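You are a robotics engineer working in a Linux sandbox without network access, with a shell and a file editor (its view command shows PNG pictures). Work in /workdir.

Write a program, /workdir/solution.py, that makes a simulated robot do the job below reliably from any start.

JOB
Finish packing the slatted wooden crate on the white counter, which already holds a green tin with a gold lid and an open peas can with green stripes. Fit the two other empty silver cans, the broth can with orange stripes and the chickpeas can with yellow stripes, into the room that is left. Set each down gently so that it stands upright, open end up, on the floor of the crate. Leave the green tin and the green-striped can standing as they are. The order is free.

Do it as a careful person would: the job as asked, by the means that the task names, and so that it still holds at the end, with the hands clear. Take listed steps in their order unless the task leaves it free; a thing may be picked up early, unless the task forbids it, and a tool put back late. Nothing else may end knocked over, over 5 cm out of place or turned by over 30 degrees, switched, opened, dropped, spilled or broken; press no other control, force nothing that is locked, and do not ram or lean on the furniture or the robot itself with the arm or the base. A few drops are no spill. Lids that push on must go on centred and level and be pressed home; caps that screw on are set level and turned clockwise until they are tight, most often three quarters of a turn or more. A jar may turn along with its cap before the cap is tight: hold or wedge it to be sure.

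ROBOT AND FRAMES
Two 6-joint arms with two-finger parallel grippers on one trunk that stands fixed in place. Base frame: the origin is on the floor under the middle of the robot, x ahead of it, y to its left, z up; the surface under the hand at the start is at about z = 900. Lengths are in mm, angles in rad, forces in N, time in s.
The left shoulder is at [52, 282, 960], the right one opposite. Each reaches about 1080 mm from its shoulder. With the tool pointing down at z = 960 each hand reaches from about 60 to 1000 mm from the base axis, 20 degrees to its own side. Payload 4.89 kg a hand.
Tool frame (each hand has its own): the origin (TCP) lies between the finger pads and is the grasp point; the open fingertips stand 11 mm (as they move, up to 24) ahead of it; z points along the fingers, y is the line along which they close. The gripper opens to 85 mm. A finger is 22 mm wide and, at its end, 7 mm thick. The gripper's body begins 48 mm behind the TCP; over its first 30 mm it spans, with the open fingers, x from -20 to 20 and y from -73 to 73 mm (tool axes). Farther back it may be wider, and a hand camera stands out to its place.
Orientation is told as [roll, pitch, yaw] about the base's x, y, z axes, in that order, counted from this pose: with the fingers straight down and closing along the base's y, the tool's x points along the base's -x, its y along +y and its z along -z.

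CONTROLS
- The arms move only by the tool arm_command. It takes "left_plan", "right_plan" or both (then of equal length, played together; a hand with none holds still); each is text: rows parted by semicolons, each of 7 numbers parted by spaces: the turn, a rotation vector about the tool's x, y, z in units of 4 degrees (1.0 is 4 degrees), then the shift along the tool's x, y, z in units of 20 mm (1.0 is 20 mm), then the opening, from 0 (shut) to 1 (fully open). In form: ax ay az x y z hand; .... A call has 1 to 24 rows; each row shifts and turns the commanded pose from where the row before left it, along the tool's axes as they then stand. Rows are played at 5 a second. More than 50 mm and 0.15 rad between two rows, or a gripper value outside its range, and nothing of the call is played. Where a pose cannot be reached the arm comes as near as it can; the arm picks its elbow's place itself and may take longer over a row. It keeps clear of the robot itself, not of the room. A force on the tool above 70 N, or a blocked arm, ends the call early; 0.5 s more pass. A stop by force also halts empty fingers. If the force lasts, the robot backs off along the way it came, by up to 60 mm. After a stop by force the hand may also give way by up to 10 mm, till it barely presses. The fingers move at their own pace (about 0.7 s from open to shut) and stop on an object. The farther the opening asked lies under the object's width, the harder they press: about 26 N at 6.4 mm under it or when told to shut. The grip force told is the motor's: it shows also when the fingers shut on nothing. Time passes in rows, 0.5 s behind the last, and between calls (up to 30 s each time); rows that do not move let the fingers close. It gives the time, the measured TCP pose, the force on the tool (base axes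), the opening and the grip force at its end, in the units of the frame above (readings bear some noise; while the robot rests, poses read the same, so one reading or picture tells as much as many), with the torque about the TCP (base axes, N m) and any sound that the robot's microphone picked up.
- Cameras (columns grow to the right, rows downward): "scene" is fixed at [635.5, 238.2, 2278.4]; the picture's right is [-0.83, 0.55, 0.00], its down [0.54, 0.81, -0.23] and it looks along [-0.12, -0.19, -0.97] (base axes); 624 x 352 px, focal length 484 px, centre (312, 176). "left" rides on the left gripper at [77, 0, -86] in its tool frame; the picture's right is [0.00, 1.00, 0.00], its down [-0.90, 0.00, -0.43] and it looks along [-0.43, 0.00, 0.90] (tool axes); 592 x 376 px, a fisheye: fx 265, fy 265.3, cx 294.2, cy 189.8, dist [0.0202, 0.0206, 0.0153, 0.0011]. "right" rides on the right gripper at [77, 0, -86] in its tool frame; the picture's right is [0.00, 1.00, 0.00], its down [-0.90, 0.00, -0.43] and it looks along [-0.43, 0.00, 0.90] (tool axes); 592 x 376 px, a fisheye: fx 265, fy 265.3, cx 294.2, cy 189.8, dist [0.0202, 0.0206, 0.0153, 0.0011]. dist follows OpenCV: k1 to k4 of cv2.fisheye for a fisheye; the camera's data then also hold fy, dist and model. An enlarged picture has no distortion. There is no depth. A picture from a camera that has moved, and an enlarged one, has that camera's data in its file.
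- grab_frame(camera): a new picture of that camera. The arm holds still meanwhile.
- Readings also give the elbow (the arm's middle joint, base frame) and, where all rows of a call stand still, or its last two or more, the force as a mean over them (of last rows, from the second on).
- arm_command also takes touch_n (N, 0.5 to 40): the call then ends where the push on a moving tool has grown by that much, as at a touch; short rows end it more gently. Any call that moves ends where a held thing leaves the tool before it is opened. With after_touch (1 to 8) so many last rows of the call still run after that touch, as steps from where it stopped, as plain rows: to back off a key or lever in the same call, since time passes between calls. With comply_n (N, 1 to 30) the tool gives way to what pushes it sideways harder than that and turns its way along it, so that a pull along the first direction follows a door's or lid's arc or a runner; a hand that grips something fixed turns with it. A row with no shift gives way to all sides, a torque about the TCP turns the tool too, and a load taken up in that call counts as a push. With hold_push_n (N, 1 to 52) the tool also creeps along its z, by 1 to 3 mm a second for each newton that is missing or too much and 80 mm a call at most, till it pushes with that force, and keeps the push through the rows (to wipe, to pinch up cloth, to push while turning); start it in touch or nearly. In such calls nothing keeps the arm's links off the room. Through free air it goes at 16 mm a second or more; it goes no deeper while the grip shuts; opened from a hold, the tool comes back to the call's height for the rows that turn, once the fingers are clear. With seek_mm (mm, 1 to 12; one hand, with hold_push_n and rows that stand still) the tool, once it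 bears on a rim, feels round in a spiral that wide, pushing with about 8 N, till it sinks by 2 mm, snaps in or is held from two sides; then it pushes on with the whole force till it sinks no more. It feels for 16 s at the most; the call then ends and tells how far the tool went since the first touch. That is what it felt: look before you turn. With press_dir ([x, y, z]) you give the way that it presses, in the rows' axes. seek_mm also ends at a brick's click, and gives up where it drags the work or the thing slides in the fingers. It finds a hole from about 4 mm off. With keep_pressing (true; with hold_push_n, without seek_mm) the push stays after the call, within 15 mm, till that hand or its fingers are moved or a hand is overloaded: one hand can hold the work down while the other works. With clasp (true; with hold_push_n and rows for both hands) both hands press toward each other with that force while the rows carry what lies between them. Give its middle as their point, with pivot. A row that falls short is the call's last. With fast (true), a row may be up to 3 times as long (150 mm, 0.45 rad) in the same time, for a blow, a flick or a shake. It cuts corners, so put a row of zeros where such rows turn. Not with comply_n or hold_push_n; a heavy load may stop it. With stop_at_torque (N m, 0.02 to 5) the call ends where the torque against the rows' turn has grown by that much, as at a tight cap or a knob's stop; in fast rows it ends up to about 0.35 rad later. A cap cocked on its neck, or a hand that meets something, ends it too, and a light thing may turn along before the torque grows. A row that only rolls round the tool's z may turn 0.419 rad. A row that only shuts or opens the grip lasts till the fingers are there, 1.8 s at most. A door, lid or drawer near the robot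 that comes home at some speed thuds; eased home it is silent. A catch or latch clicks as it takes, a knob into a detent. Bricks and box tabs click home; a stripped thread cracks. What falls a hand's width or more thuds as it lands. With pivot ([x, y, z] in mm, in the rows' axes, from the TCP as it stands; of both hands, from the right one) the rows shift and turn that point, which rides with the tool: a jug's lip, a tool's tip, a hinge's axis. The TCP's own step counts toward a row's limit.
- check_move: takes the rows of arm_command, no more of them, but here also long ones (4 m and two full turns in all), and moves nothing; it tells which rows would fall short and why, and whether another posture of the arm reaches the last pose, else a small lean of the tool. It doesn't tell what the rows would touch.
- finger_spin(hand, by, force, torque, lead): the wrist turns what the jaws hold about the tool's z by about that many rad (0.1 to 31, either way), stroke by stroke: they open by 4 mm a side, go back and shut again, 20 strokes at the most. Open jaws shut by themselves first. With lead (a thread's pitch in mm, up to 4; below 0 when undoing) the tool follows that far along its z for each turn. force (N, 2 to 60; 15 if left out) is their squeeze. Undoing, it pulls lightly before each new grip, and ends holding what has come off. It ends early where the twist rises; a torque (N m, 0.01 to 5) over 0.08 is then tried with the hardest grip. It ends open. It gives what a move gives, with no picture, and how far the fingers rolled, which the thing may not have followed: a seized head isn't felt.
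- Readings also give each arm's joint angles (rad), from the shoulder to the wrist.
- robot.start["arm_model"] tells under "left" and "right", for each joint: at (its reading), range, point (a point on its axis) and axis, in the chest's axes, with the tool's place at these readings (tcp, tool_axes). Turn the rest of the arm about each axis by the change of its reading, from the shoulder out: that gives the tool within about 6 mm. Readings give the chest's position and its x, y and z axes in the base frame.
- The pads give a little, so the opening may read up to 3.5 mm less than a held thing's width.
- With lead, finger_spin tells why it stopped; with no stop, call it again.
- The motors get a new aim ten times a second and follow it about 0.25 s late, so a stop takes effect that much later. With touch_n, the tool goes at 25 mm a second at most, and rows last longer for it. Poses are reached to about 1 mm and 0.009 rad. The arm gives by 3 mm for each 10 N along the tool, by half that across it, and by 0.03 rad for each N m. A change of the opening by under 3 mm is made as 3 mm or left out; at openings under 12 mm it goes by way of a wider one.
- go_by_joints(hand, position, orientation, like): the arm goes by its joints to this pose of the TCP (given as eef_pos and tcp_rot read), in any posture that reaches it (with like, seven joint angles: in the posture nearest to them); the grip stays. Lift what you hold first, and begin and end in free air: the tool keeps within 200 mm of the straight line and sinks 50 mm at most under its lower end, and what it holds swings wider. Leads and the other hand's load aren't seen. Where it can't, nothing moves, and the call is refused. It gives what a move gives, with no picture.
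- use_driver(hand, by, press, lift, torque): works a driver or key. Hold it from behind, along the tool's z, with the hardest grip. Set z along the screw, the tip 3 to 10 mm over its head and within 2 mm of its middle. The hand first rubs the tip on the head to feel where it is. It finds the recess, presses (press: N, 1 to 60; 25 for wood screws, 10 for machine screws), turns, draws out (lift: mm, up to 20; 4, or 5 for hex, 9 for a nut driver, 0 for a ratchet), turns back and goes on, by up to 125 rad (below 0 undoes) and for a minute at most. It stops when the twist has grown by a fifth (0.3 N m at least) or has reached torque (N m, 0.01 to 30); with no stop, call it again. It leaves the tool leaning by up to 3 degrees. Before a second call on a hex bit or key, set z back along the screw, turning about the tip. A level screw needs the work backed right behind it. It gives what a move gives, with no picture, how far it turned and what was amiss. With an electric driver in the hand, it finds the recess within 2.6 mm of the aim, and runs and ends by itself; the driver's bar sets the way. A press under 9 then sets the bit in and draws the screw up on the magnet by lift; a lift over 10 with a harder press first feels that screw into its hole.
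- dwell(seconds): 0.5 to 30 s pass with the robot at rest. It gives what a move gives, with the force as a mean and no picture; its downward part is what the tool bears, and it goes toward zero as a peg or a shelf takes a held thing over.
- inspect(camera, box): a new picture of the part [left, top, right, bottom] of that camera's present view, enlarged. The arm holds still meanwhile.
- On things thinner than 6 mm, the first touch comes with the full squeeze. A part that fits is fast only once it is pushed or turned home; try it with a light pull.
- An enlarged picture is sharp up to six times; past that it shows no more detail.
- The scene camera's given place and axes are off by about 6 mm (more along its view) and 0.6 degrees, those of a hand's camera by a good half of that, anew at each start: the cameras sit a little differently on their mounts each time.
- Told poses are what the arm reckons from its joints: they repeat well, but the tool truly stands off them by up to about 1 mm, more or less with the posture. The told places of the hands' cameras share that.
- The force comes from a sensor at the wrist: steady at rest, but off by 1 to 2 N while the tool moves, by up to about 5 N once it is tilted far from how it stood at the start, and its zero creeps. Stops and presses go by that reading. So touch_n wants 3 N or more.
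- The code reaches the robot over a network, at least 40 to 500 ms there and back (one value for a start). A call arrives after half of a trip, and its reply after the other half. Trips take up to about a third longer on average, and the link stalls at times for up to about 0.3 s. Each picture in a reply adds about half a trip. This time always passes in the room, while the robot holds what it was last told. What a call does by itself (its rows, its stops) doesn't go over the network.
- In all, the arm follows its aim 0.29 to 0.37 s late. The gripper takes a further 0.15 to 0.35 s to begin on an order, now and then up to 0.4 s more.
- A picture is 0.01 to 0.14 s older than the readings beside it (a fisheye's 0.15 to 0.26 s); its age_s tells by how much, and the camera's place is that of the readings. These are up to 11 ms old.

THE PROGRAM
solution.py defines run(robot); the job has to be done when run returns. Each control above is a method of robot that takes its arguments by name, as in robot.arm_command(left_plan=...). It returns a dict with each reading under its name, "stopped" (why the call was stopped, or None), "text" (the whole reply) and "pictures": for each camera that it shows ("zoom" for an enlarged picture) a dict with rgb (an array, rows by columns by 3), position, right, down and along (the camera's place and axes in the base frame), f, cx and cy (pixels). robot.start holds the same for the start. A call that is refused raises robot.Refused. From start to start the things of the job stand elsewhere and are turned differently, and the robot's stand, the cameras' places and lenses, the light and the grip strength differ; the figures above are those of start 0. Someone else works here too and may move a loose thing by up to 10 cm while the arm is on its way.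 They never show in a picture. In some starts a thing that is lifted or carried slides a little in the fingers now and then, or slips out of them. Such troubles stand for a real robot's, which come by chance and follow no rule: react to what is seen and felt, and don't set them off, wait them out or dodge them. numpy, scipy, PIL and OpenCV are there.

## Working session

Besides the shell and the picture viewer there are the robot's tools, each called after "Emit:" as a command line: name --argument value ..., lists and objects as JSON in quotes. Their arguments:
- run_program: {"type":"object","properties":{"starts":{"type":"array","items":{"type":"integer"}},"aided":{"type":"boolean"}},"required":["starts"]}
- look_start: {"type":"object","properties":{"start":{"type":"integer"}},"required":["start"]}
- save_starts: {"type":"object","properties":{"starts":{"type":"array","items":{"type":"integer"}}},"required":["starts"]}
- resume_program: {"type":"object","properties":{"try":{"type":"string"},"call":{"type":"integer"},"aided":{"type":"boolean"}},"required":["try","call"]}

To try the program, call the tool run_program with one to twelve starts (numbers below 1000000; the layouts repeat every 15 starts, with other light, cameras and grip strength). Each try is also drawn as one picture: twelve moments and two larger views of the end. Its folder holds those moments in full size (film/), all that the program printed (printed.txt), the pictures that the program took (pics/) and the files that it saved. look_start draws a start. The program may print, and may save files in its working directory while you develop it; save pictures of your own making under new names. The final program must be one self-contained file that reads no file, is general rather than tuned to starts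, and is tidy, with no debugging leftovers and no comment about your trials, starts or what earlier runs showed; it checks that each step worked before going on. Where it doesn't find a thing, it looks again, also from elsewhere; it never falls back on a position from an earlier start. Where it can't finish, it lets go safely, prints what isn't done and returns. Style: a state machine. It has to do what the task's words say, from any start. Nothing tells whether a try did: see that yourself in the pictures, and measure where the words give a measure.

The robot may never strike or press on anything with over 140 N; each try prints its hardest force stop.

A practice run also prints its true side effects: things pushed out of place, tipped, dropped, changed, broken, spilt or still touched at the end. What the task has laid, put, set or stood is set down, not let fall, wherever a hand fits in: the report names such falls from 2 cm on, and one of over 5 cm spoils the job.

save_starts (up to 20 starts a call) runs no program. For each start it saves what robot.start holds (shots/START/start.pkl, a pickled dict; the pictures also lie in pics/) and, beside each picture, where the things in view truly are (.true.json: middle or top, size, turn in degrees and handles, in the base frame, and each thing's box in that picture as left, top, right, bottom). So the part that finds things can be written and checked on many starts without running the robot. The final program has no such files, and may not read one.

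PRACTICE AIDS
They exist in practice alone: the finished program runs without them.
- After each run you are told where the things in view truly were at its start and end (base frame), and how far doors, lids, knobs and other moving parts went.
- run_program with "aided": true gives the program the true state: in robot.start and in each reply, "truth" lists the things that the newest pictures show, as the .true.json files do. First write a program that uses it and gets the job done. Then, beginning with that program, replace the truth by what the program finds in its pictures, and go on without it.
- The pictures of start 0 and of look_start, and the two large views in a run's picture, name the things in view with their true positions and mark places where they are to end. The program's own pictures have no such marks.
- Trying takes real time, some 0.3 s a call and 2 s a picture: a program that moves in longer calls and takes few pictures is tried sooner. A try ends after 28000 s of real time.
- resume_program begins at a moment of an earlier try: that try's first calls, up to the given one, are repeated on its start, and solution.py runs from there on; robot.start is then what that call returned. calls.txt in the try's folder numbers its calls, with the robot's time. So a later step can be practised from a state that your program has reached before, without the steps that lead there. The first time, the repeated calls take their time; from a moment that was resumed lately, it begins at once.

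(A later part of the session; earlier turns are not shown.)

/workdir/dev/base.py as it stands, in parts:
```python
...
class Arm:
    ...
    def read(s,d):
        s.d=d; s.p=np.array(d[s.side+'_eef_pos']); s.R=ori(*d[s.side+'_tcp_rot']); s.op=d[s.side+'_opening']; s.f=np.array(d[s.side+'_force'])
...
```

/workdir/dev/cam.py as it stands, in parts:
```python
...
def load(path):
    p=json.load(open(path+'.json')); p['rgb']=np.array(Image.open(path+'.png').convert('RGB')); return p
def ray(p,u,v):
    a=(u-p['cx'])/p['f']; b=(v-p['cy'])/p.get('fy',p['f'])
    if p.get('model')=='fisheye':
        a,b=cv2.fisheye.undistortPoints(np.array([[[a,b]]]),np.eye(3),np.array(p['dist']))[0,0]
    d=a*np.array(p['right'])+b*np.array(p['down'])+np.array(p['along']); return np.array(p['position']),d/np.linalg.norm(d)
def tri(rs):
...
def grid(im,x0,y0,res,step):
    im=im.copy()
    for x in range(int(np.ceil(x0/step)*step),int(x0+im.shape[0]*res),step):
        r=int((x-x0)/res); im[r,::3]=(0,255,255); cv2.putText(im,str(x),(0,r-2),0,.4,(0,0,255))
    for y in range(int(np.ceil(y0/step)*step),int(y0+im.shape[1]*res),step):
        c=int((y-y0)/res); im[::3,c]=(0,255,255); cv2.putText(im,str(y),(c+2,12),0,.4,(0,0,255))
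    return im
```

```bash
cd /workdir; python3 -c "
import sys,pickle,glob; sys.path.insert(0,'dev')
from cam import *
rows=[]
for s in (14,28):
    d=pickle.load(open(f'runs/006_start{s}/survey.pkl','rb'))
    ims=[cv2.resize(v[1]['rgb'],None,fx=.75,fy=.75,interpolation=cv2.INTER_AREA) for v in d['views']]
    rows+= [np.hstack(ims[0::2]),np.hstack(ims[1::2])]
Image.fromarray(np.vstack(rows)).save('t.png')
# mean/min image of hand cameras for the finger mask
ims=[v[1]['rgb'].mean(2) for f in glob.glob('runs/006_*/survey.pkl') for v in pickle.load(open(f,'rb'))['views']]
m=np.mean([im<70 for im in ims],0)
im=cv2.resize((255-m*255).astype('u1'),None,fx=1.5,fy=1.5); im=cv2.cvtColor(im,cv2.COLOR_GRAY2RGB)
Image.fromarray(grid(im,0,0,1/1.5,50)).save('t2.png')
"
```

```text
(no output)
```

View /workdir/t.png

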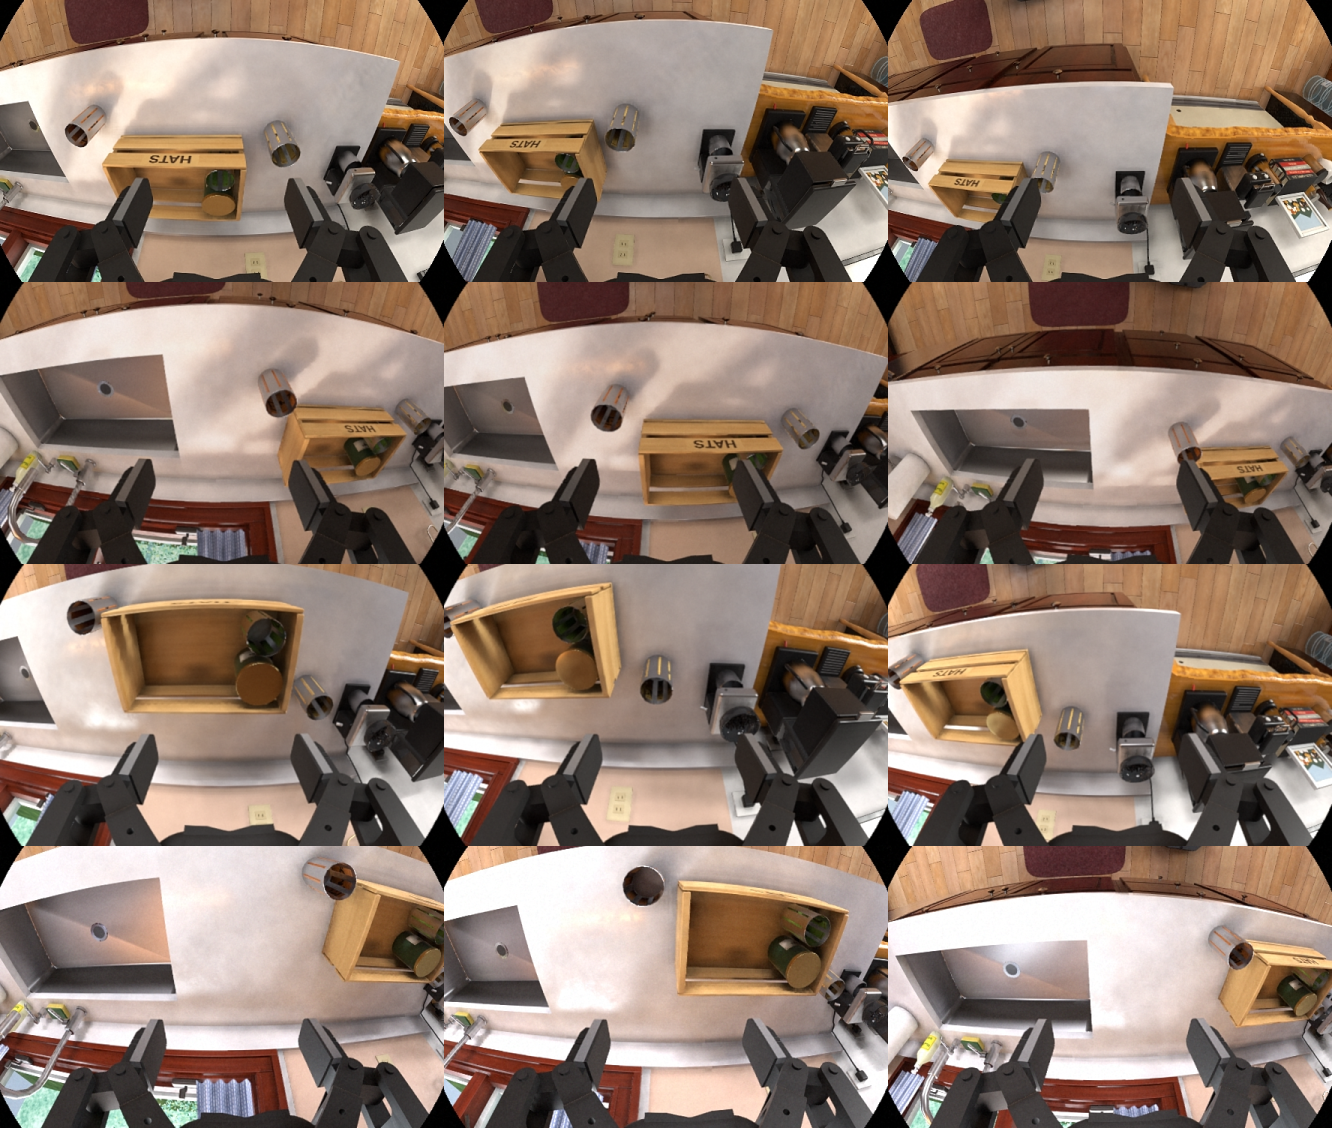

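View /workdir/t2.png

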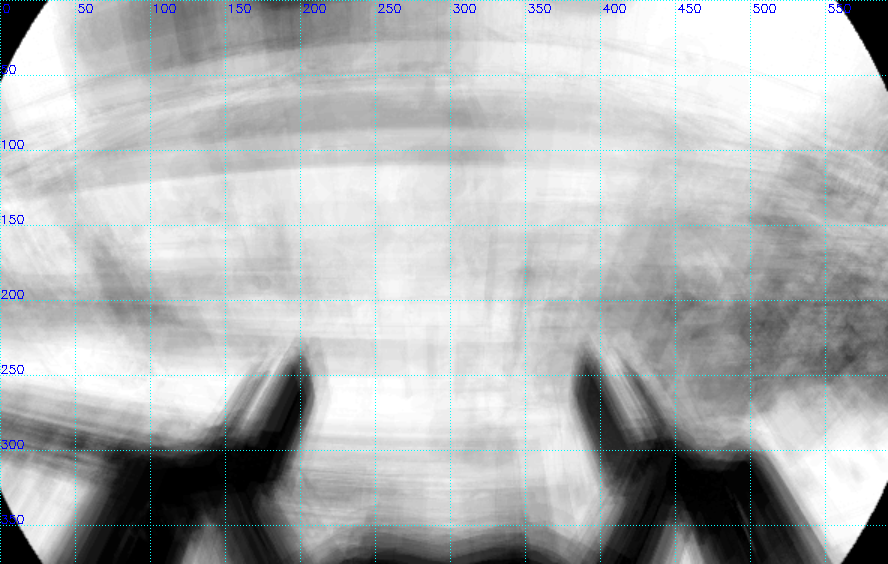

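```bash
cd /workdir; mkdir -p src; cat > src/00_head.py <<'EOF'
"""Pack the two loose cans into the slatted crate.

The hand cameras survey the counter, a clearance model of the kitchen picks the hand, its lean
and the place in the crate, and a state machine moves one can at a time and checks every step.
Lengths are in mm and angles in rad, in the base frame. A hand's pose is (x, y, z, pitch, yaw).
"""
import heapq
import itertools
from dataclasses import dataclass, field, replace

import cv2
import numpy as np
from scipy import ndimage, optimize
from scipy.spatial.transform import Rotation

# The things of the job.
COUNTER_Z = 900.0
CAN_RADIUS, CAN_HEIGHT = 37.0, 110.0
RIM_RADIUS = 36.0
TIN_RADIUS, TIN_HEIGHT = 48.0, 117.0
CRATE_OUTER = np.array([180.0, 109.0])   # half length, half width
CRATE_INNER = np.array([166.0, 101.0])
CRATE_FLOOR_Z, CRATE_TOP_Z = COUNTER_Z + 12, COUNTER_Z + 140
UP = np.array([0.0, 0.0, 1.0])


def unit(angle):
    """The level direction(s) at this angle from x, as (..., 2)."""
    return np.stack([np.cos(angle), np.sin(angle)], -1)


def wrap(angle):
    return (angle + np.pi) % (2 * np.pi) - np.pi


@dataclass
class Frame:
    """A place and heading on the counter."""
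    origin: np.ndarray
    angle: float

    @property
    def axes(self):
        return unit(self.angle + np.array([0, np.pi / 2]))

    def local(self, xy):
        return (xy - self.origin) @ self.axes.T

    def base(self, xy):
        return self.origin + np.asarray(xy) @ self.axes
EOF
cat > src/10_vision.py <<'EOF'


# ---------------------------------------------------------------------------------------------
# Vision
# ---------------------------------------------------------------------------------------------

# What the gripper hides of its camera's picture, empty and with a can, as pixel polygons.
GRIPPER_OUTLINE = np.array([
    (15, 376), (75, 280), (130, 278), (168, 218), (212, 218), (222, 265), (205, 335), (383, 335),
    (366, 265), (376, 218), (420, 218), (458, 278), (513, 280), (573, 376)])
LOAD_OUTLINE = np.array([(150, 376), (175, 215), (235, 60), (353, 60), (413, 215), (438, 376)])
FINGER_ROWS = slice(240, 282)
FINGER_DISTANCE = 116.0
EDGE_CONTRAST = 0.03       # change of log brightness a pixel that counts as half an edge


class Grid:
    """Level sample points; rows run along x and columns along y."""

    def __init__(self, low, high, step):
        self.low, self.step = np.array(low, float), step
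        axes = [np.arange(a, b, step, dtype=np.float32) for a, b in zip(low, high)]
        self.xy = np.stack(np.meshgrid(*axes, indexing='ij'), -1)

    @classmethod
    def around(cls, centre, reach, step):
        return cls(centre[:2] - reach, centre[:2] + reach, step)

    def at(self, z):
        return np.dstack([self.xy, np.full(self.xy.shape[:2], z, np.float32)])

    def peak(self, score):
        cell = np.unravel_index(np.argmax(score), score.shape)
        return self.xy[cell].astype(float), float(score[cell])


class View:
    """One picture of a hand camera, with the means to look up points of the room in it."""

    def __init__(self, picture, loaded=False):
        self.picture = picture
        self.rgb = picture['rgb'].astype(np.float32)
        self.position = np.array(picture['position'], float)
        self.axes = np.array([picture[k] for k in ('right', 'down', 'along')], float)
        self.tone = cv2.GaussianBlur(np.log(self.rgb + 25), (0, 0), 0.8)
        rows, columns = np.indices(self.rgb.shape[:2])
        mask = (np.hypot(columns - picture['cx'], rows - picture['cy']) < 1.09 * picture['f'])
        mask = mask.astype(np.float32)
        mask[:2], mask[-2:] = 0, 0
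        for outline in (GRIPPER_OUTLINE, LOAD_OUTLINE)[:1 + loaded]:
            cv2.fillPoly(mask, [outline.astype(np.int32)], 0)
        self.mask = mask

    def slide(self, sideways):
        """Correct the told place of the camera along the picture's right."""
        self.position = self.picture['position'] + sideways * self.axes[0]
        return self

    def project(self, points):
        p = self.picture
        a, b, c = np.moveaxis((points - self.position) @ self.axes.T, -1, 0)
        off_axis = np.hypot(a, b) + 1e-9
        angle = np.arctan2(off_axis, c)
        scale = angle * np.polyval([*p['dist'][::-1], 1], angle ** 2) / off_axis
        return np.stack([p['cx'] + p['f'] * a * scale, p['cy'] + p['fy'] * b * scale], -1)

    def sample(self, image, pixels):
        return cv2.remap(image, pixels.astype(np.float32), None, cv2.INTER_LINEAR)

    def flat(self, grid, z, image):
        """The image as it would lie on the level z, and how much each cell counts."""
        points = grid.at(z)
        pixels = self.project(points)
        steepness = (self.position[2] - z) / np.linalg.norm(points - self.position, axis=-1)
        return self.sample(image, pixels), self.sample(self.mask, pixels) * steepness ** 2

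    def whiteness(self):
        darkest, brightest = self.rgb.min(-1), self.rgb.max(-1)
        pale = np.clip((darkest / (brightest + 1) - 0.6) / 0.15, 0, 1)
        return pale * np.clip((brightest - 40) / 30, 0, 1)


def camera_offset(views):
    """How far a hand's camera truly sits to the right, from where it shows its open fingers."""
    tone = np.mean([view.tone[FINGER_ROWS].mean(-1) for view in views], 0)
    slope = cv2.Sobel(tone, cv2.CV_32F, 1, 0)
    picture = views[0].picture
    middles = picture['cx'] + np.arange(-30, 30, 0.25)
    spans = np.arange(72, 104)
    symmetry = []
    for middle in middles:
        rows = np.arange(len(slope))[:, None] + 0 * spans
        left, right = (ndimage.map_coordinates(slope, [rows, middle + sign * spans + 0 * rows], order=1)
                       for sign in (-1, 1))
        symmetry.append(np.sum(np.maximum(left, 0) * np.maximum(-right, 0)))
    return (picture['cx'] - middles[np.argmax(symmetry)]) / picture['f'] * FINGER_DISTANCE


def white_map(views, grid, z):
    """The share of the views that show the white counter through each cell of the level z."""
    maps = [view.flat(grid, z, view.whiteness()) for view in views]
    weight = sum(w for _, w in maps)
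    return sum(m * w for m, w in maps) / (weight + 1e-3), weight > 0.05


def edge_map(views, grid, z):
    """Edges on the level z as complex numbers of twice their angle, summed over the views."""
    edges, weights = 0, 0
    for view in views:
        tone, weight = view.flat(grid, z, view.tone)
        pixel_size = np.linalg.norm(grid.at(z) - view.position, axis=-1) / view.picture['f']
        slope = (np.gradient(tone, axis=0) + 1j * np.gradient(tone, axis=1)) / grid.step
        faint = 3 * (EDGE_CONTRAST / pixel_size) ** 2
        edges = edges + weight * (slope ** 2).sum(-1) / ((abs(slope) ** 2).sum(-1) + faint)
        weights = weights + weight
    return edges, weights


def correlate(image, offsets, values, step):
    """For every cell, the mean of the image at these offsets from it, times the values."""
    cells = np.round(offsets / step).astype(int)
    half = abs(cells).max(0)
    kernel = np.zeros(2 * half + 1, np.float32)
    np.add.at(kernel, tuple((cells + half).T), values / len(cells))
    return cv2.filter2D(image.astype(np.float32), -1, kernel, borderType=cv2.BORDER_CONSTANT)


def match_outline(edges, weights, offsets, normals, step):
    """For every cell, how well the edges follow an outline that stands there (1 at the best)."""
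    along = (correlate(edges.real, offsets, np.cos(2 * normals), step)
             + correlate(edges.imag, offsets, np.sin(2 * normals), step))
    return along / (correlate(weights, offsets, 1.0, step) + 0.25)


def circle_scores(views, grid, radius, z):
    angles = np.linspace(0, 2 * np.pi, 180, endpoint=False)
    return match_outline(*edge_map(views, grid, z), radius * unit(angles), angles, grid.step)


def find_circles(views, grid, radius, z, least):
    """Level circles of this size and height as (centre, score), the clearest first."""
    score = circle_scores(views, grid, radius, z)
    circles = []
    while score.max() > least:
        circles.append(grid.peak(score))
        score[np.linalg.norm(grid.xy - circles[-1][0], axis=-1) < 1.7 * radius] = 0
    return circles


def rectangle(half, angle, spacing=2.0):
    """Points round a turned rectangle, and the angles of their normals."""
    points, normals = [], []
    for side in range(4):
        out, reach = half[side % 2], half[1 - side % 2]
        normal = angle + side * np.pi / 2
        run = np.arange(-reach, reach, spacing)[:, None]
        points.append(out * unit(normal) + run * unit(normal + np.pi / 2))
        normals.append(np.full(len(run), normal))
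    return np.vstack(points), np.concatenate(normals)


def find_crate(views, grid, angles):
    """The crate's frame (x along its length) and the score of the match, from its top rim."""
    edges, weights = edge_map(views, grid, CRATE_TOP_Z)
    white, seen = white_map(views, grid, CRATE_TOP_Z)
    wood = (0.5 - white) * seen
    best = None, -np.inf
    for angle in angles:
        rims = [rectangle(half, angle) for half in (CRATE_OUTER, CRATE_INNER)]
        offsets, normals = (np.concatenate(part) for part in zip(*rims))
        within, beyond = (rectangle(CRATE_OUTER + gap, angle)[0] for gap in (-8, 12))
        score = (match_outline(edges, weights, offsets, normals, grid.step)
                 + 0.5 * correlate(wood, within, 1.0, grid.step)
                 - 0.5 * correlate(wood, beyond, 1.0, grid.step))
        centre, value = grid.peak(score)
        if value > best[1]:
            best = Frame(centre, angle), value
    return best


def sharpest_rise(places, values):
    """Where along a line the values step up the most, and by how much."""
    low, cell, span = places.min(), 2.0, 12
    bins = ((places - low) / cell).astype(int)
    total, count = (np.convolve(np.bincount(bins, w), np.ones(span), 'valid') for w in (values, None))
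    mean = np.where(count > 0.2 * count.max(), total / np.maximum(count, 1), np.nan)
    rise = np.nan_to_num(mean[span:] - mean[:-span])
    return low + cell * (np.argmax(rise) + span), rise.max()


def find_counter(views):
    """The frame at the counter's front left corner (x to the wall), or None."""
    grid = Grid((250, -500), (800, 1000), 4.0)
    white, seen = white_map(views, grid, COUNTER_Z)
    xy, white = grid.xy[seen], white[seen]
    ahead = abs(xy[:, 1]) < 400
    fronts = [(*sharpest_rise(xy[ahead] @ unit(angle), white[ahead]), angle)
              for angle in np.radians(np.arange(-15, 15.1, 0.5))]
    front, front_rise, angle = max(fronts, key=lambda fit: fit[1])
    local = Frame(np.zeros(2), angle).local(xy)
    strip = (abs(local[:, 0] - front - 50) < 35) & (local[:, 1] > 250)
    end, end_rise = sharpest_rise(-local[strip, 1], white[strip])
    if min(front_rise, end_rise) < 0.4:
        return None
    return Frame(Frame(np.zeros(2), angle).base([front, -end]), angle)
EOF
cat > dev/tv.py <<'EOF'
import sys,pickle,glob,time
exec(open('src/00_head.py').read()+open('src/10_vision.py').read())
np.set_printoptions(precision=1,suppress=True)
def uniq(truth):
    o={}
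    for t in truth:
        c=t.get('centre',t.get('top'))
        o[(t['name'],str(c))]=t
    return list(o.values())
for f in sorted(glob.glob('runs/006_*/survey.pkl')):
    d=pickle.load(open(f,'rb')); T=uniq(d['truth']); t0=time.time()
    V=[]; offs=[]
    for side in('left','right'):
        vs=[View(p) for c,p in d['views'] if c==side]; o=camera_offset(vs); offs.append(o); V+=[v.slide(o) for v in vs]
    room=find_counter(V)
    G=Grid((350,-750),(1150,750),3.0)
    cr,s=find_crate(V,G,np.radians(np.arange(0,180,3)))
    cr,s2=find_crate(V,Grid.around(cr.origin,230,1.5),cr.angle+np.radians(np.arange(-2,2.1,.5)))
    tc=np.array([t for t in T if t['name']=='crate'][0]['top'][:2])
    print(f[9:16],np.array(offs),'room',room.origin,round(np.degrees(room.angle),1),'crate',cr.origin-tc,round(np.degrees(cr.angle),1),round(s,2),round(s2,2),'t',round(time.time()-t0,1))
    G=Grid((350,-750),(1150,750),2.0)
    cans=np.array([t['centre'] for t in T if t['name'] in('empty can','tea tin')])
    for r,z in((36,1010),(36,1022),(48,1029)):
        out=[]
        for c,s in find_circles(V,G,r,z,.12)[:5]:
            e=c-cans[:,:2]; i=np.argmin(np.linalg.norm(e,axis=1))
            out.append('%.2f'%s+(' z%d %s'%(cans[i,2],e[i]) if np.linalg.norm(e[i])<30 else ' FALSE%s'%c))
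        print('    ',z,' | '.join(out))
EOF
python3 dev/tv.py
```

```text
start1/ [1.  0.1] room [452. 594.] 0.0 crate [-6. -4.] 89.5 0.84 0.82 t 6.0
     1010 0.85 z955 [-3. -3.] | 0.66 z955 [-3. -4.] | 0.35 z967 [-2.  1.] | 0.30 FALSE[670. 672.] | 0.27 z969 [-7. -8.]
     1022 0.52 z967 [-2. -3.] | 0.46 z955 [-9. -1.] | 0.43 z955 [-13.  -2.] | 0.29 FALSE[664. 662.] | 0.28 z969 [-13.  -6.]
     1029 0.42 z969 [-5. -4.] | 0.30 z967 [ -6. -13.] | 0.24 FALSE[646. 650.] | 0.23 FALSE[802. 490.] | 0.22 FALSE[366. 532.]
start10 [ 0.9 -0.1] room [506.4 590.7] -0.5 crate [-10.5   0. ] 89.5 0.73 0.71 t 5.7
     1010 0.71 z955 [-8. -1.] | 0.52 z955 [-3. -1.] | 0.36 z967 [1. 2.] | 0.34 FALSE[ 350. -588.] | 0.30 z969 [  0. -13.]
     1022 0.40 z967 [-9.  0.] | 0.36 z955 [-16.  -5.] | 0.29 FALSE[362. 288.] | 0.29 z969 [-12.   5.] | 0.28 FALSE[700. 658.]
     1029 0.34 z969 [-6.  3.] | 0.30 z967 [-9. 16.] | 0.26 FALSE[702. 640.] | 0.24 FALSE[698. 732.] | 0.24 FALSE[360. 312.]
start14 [ 1.4 -0.7] room [504. 642.] 0.0 crate [-7.5 -0.5] 90.0 0.64 0.64 t 5.9
     1010 0.66 z955 [ 2. -1.] | 0.50 z955 [-3.  0.] | 0.35 FALSE[ 352. -476.] | 0.35 FALSE[ 352. -574.] | 0.31 FALSE[704. 704.]
     1022 0.43 z955 [-4.  1.] | 0.35 FALSE[ 350. -476.] | 0.35 FALSE[ 350. -570.] | 0.34 z955 [-13.   2.] | 0.31 FALSE[694. 690.]
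     1029 0.37 z969 [-5. -1.] | 0.32 z967 [-4. 14.] | 0.26 FALSE[852. 556.] | 0.26 FALSE[674. 670.] | 0.25 FALSE[354. 326.]
start20 [-0.8  1. ] room [452. 590.] 0.0 crate [-4.5  3. ] 90.5 0.81 0.78 t 6.1
     1010 0.71 z955 [0. 1.] | 0.57 z955 [-3.  1.] | 0.43 z967 [ 4. -1.] | 0.26 FALSE[666. 668.] | 0.26 FALSE[720. 482.]
     1022 0.54 z967 [0. 1.] | 0.47 z955 [-10.   1.] | 0.42 z955 [-11.  -3.] | 0.29 z969 [-15.   4.] | 0.27 FALSE[840. 502.]
     1029 0.51 z969 [-3.  4.] | 0.31 z967 [-8. 15.] | 0.28 FALSE[846. 500.] | 0.24 FALSE[642. 644.] | 0.23 FALSE[ 356. -678.]
start24 [0.4 1.4] room [456. 590.] 0.0 crate [ 0.  -2.5] 89.5 0.89 0.89 t 6.1
     1010 0.76 z955 [ 2. -4.] | 0.67 z955 [1. 1.] | 0.30 FALSE[678. 674.] | 0.28 z967 [ 6. -2.] | 0.27 FALSE[728. 482.]
     1022 0.67 z955 [-4.  0.] | 0.51 z967 [2. 0.] | 0.40 z955 [-1. -5.] | 0.34 z969 [ -7. -13.] | 0.27 FALSE[720. 480.]
     1029 0.58 z969 [ 1. -3.] | 0.34 z967 [-2. 12.] | 0.24 FALSE[648. 642.] | 0.24 FALSE[794. 490.] | 0.22 FALSE[ 608. -104.]
start27 [-2.4 -0.4] room [452. 686.] 0.0 crate [-8.5 -4. ] 90.0 0.79 0.8 t 5.9
     1010 0.66 z955 [-2. -2.] | 0.54 z967 [4. 2.] | 0.52 z955 [0. 0.] | 0.31 z969 [-7. -5.] | 0.23 FALSE[720. 668.]
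     1022 0.46 z967 [0. 2.] | 0.41 z955 [-10.  -4.] | 0.31 z955 [-8.  6.] | 0.28 z969 [-13.   5.] | 0.27 FALSE[842. 600.]
     1029 0.39 z969 [1. 3.] | 0.28 z967 [-6.  0.] | 0.27 FALSE[844. 600.] | 0.23 FALSE[378. 578.] | 0.21 FALSE[720. 568.]
start28 [-2.1 -6.8] room [404. 638.] 0.0 crate [-4.  -0.5] 90.5 0.94 0.93 t 5.7
     1010 0.79 z955 [-2. -1.] | 0.70 z955 [-4. -2.] | 0.43 z967 [-2. -1.] | 0.26 z969 [-9.  8.] | 0.26 FALSE[ 350. -422.]
     1022 0.62 z967 [-4.  1.] | 0.41 z955 [-14.   0.] | 0.33 z955 [-4.  1.] | 0.27 z969 [-15.   4.] | 0.26 FALSE[350. 512.]
     1029 0.48 z969 [-5. -2.] | 0.33 FALSE[792. 556.] | 0.29 z967 [-14.  -9.] | 0.23 FALSE[612. 674.] | 0.20 FALSE[650. 546.]
start3/ [-0.3 -2.6] room [504. 638.] 0.0 crate [-8.   1.5] 90.5 0.75 0.68 t 6.7
     1010 0.65 z955 [-2.  2.] | 0.50 z955 [-8.  1.] | 0.48 z967 [4. 2.] | 0.35 FALSE[ 350. -576.] | 0.31 FALSE[ 350. -480.]
     1022 0.56 z967 [-2.  4.] | 0.35 z955 [-6. -2.] | 0.33 FALSE[ 350. -570.] | 0.32 z969 [-17.   3.] | 0.30 z955 [-24.   3.]
     1029 0.53 z969 [-5.  3.] | 0.34 z967 [-8. 12.] | 0.28 FALSE[896. 550.] | 0.23 FALSE[754. 526.] | 0.22 FALSE[650.  38.]
start38 [ 0.5 -1.1] room [500. 698.] 0.0 crate [-7. -1.] 90.0 0.8 0.85 t 6.7
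     1010 0.76 z955 [-4.  1.] | 0.62 z955 [ 1. -3.] | 0.41 z967 [0. 0.] | 0.34 FALSE[ 350. -468.] | 0.34 FALSE[ 352. -564.]
     1022 0.56 z967 [-4.  2.] | 0.45 z955 [-8.  3.] | 0.39 z955 [-5. -3.] | 0.34 FALSE[ 350. -562.] | 0.34 FALSE[ 350. -470.]
     1029 0.43 z969 [ 1. -1.] | 0.29 z967 [-14.  -6.] | 0.28 FALSE[854. 608.] | 0.22 FALSE[ 362. -250.] | 0.22 FALSE[704. 742.]
start4/ [ 0.1 -2.6] room [456. 686.] 0.0 crate [-2.5 -1. ] 89.5 0.86 0.82 t 7.3
     1010 0.79 z955 [1. 2.] | 0.69 z955 [ 3. -3.] | 0.28 z967 [ 7. -4.] | 0.25 z969 [14.  9.] | 0.25 FALSE[722. 560.]
     1022 0.49 z955 [-5.  0.] | 0.45 z955 [-3. -1.] | 0.38 z967 [1. 0.] | 0.26 z969 [-6. -5.] | 0.23 FALSE[718. 662.]
     1029 0.44 z969 [-4. -1.] | 0.38 z967 [ 1. 12.] | 0.25 FALSE[852. 600.] | 0.24 FALSE[378. 578.] | 0.23 FALSE[648. 708.]
start6/ [ 4. -1.] room [504. 638.] 0.0 crate [-5.  -2.5] 90.5 0.8 0.78 t 7.3
     1010 0.76 z955 [-2. -2.] | 0.74 z955 [-2. -1.] | 0.41 z967 [4. 3.] | 0.33 FALSE[ 352. -578.] | 0.32 FALSE[ 350. -482.]
     1022 0.61 z967 [ 0. -1.] | 0.39 z955 [-12.   4.] | 0.35 z955 [-8. -1.] | 0.32 FALSE[ 350. -572.] | 0.32 z969 [-15.   0.]
     1029 0.52 z969 [-5. -4.] | 0.29 z967 [-6. 13.] | 0.24 FALSE[1136. -246.] | 0.24 FALSE[894. 556.] | 0.23 FALSE[362. 322.]
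start7/ [-0.7 -4.3] room [508. 634.] 0.0 crate [ 1. -2.] 90.5 0.77 0.75 t 7.6
     1010 0.73 z955 [ 5. -3.] | 0.71 z955 [3. 0.] | 0.35 FALSE[ 352. -578.] | 0.35 FALSE[ 350. -478.] | 0.29 FALSE[708. 696.]
     1022 0.49 z967 [ 4. -1.] | 0.48 z955 [-5.  2.] | 0.42 z955 [-3. -3.] | 0.36 FALSE[ 350. -480.] | 0.35 FALSE[ 350. -574.]
     1029 0.34 z969 [1. 0.] | 0.26 z967 [ -2. -11.] | 0.25 FALSE[1134. -246.] | 0.24 FALSE[352. 304.] | 0.24 FALSE[834. 530.]
```

```bash
cd /workdir
cat > dev/crate_fit.py <<'EOF'
import sys,pickle,glob
exec(open('src/00_head.py').read()+open('src/10_vision.py').read())
from PIL import Image
sys.path.insert(0,'dev'); from cam import grid as gd
items=[]
for f in sorted(glob.glob('runs/006_*/survey.pkl')):
    d=pickle.load(open(f,'rb')); tc=np.array([t for t in d['truth'] if t['name']=='crate'][0]['top'][:2])
    for side in('left','right'):
        vs=[View(p) for c,p in d['views'] if c==side]; o=camera_offset(vs); items+=[(v.slide(o),tc) for v in vs]
for f in sorted(glob.glob('runs/005_*/snap*placed.pkl')):
    d=pickle.load(open(f,'rb')); tc=[t for t in d['truth'] if t['name']=='crate']
    if tc: items+=[(View(d['pic']),np.array(tc[0]['top'][:2]))]*3
out=[]
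for ax,c0 in((0,-105),(0,105),(1,-173),(1,173)):
    o=np.arange(c0-25,c0+25,.5); zs=np.arange(1060,1000,-.5); acc=0;W=0
    for v,tc in items:
        g=np.hypot(*[cv2.Sobel(v.tone,cv2.CV_32F,a,1-a) for a in(0,1)]).mean(-1); g=g/(g+.3)
        for t in np.linspace(-1,1,9)*(70 if ax else 130):
            P=np.zeros((len(zs),len(o),3)); P[...,2]=zs[:,None]; P[...,ax]=tc[ax]+o; P[...,1-ax]=tc[1-ax]+t
            px=v.project(P); m=v.sample(v.mask,px); acc=acc+m*v.sample(g,px); W=W+m
    a=acc/W; i=np.unravel_index(a.argmax(),a.shape); print(ax,c0,'peak',o[i[1]],zs[i[0]])
    im=cv2.applyColorMap(cv2.resize(((a-a.min())/np.ptp(a)*255).astype('u1'),None,fx=3,fy=3),cv2.COLORMAP_INFERNO)[...,::-1]
    out.append(gd(im,-60,o[0],1/6,10))
Image.fromarray(np.hstack(out)).save('t.png')
EOF
python3 dev/crate_fit.py
```

```text
0 -105 peak -105.5 1036.0
0 105 peak 110.5 1029.5
1 -173 peak -166.0 1041.0
1 173 peak 164.5 1035.5
```

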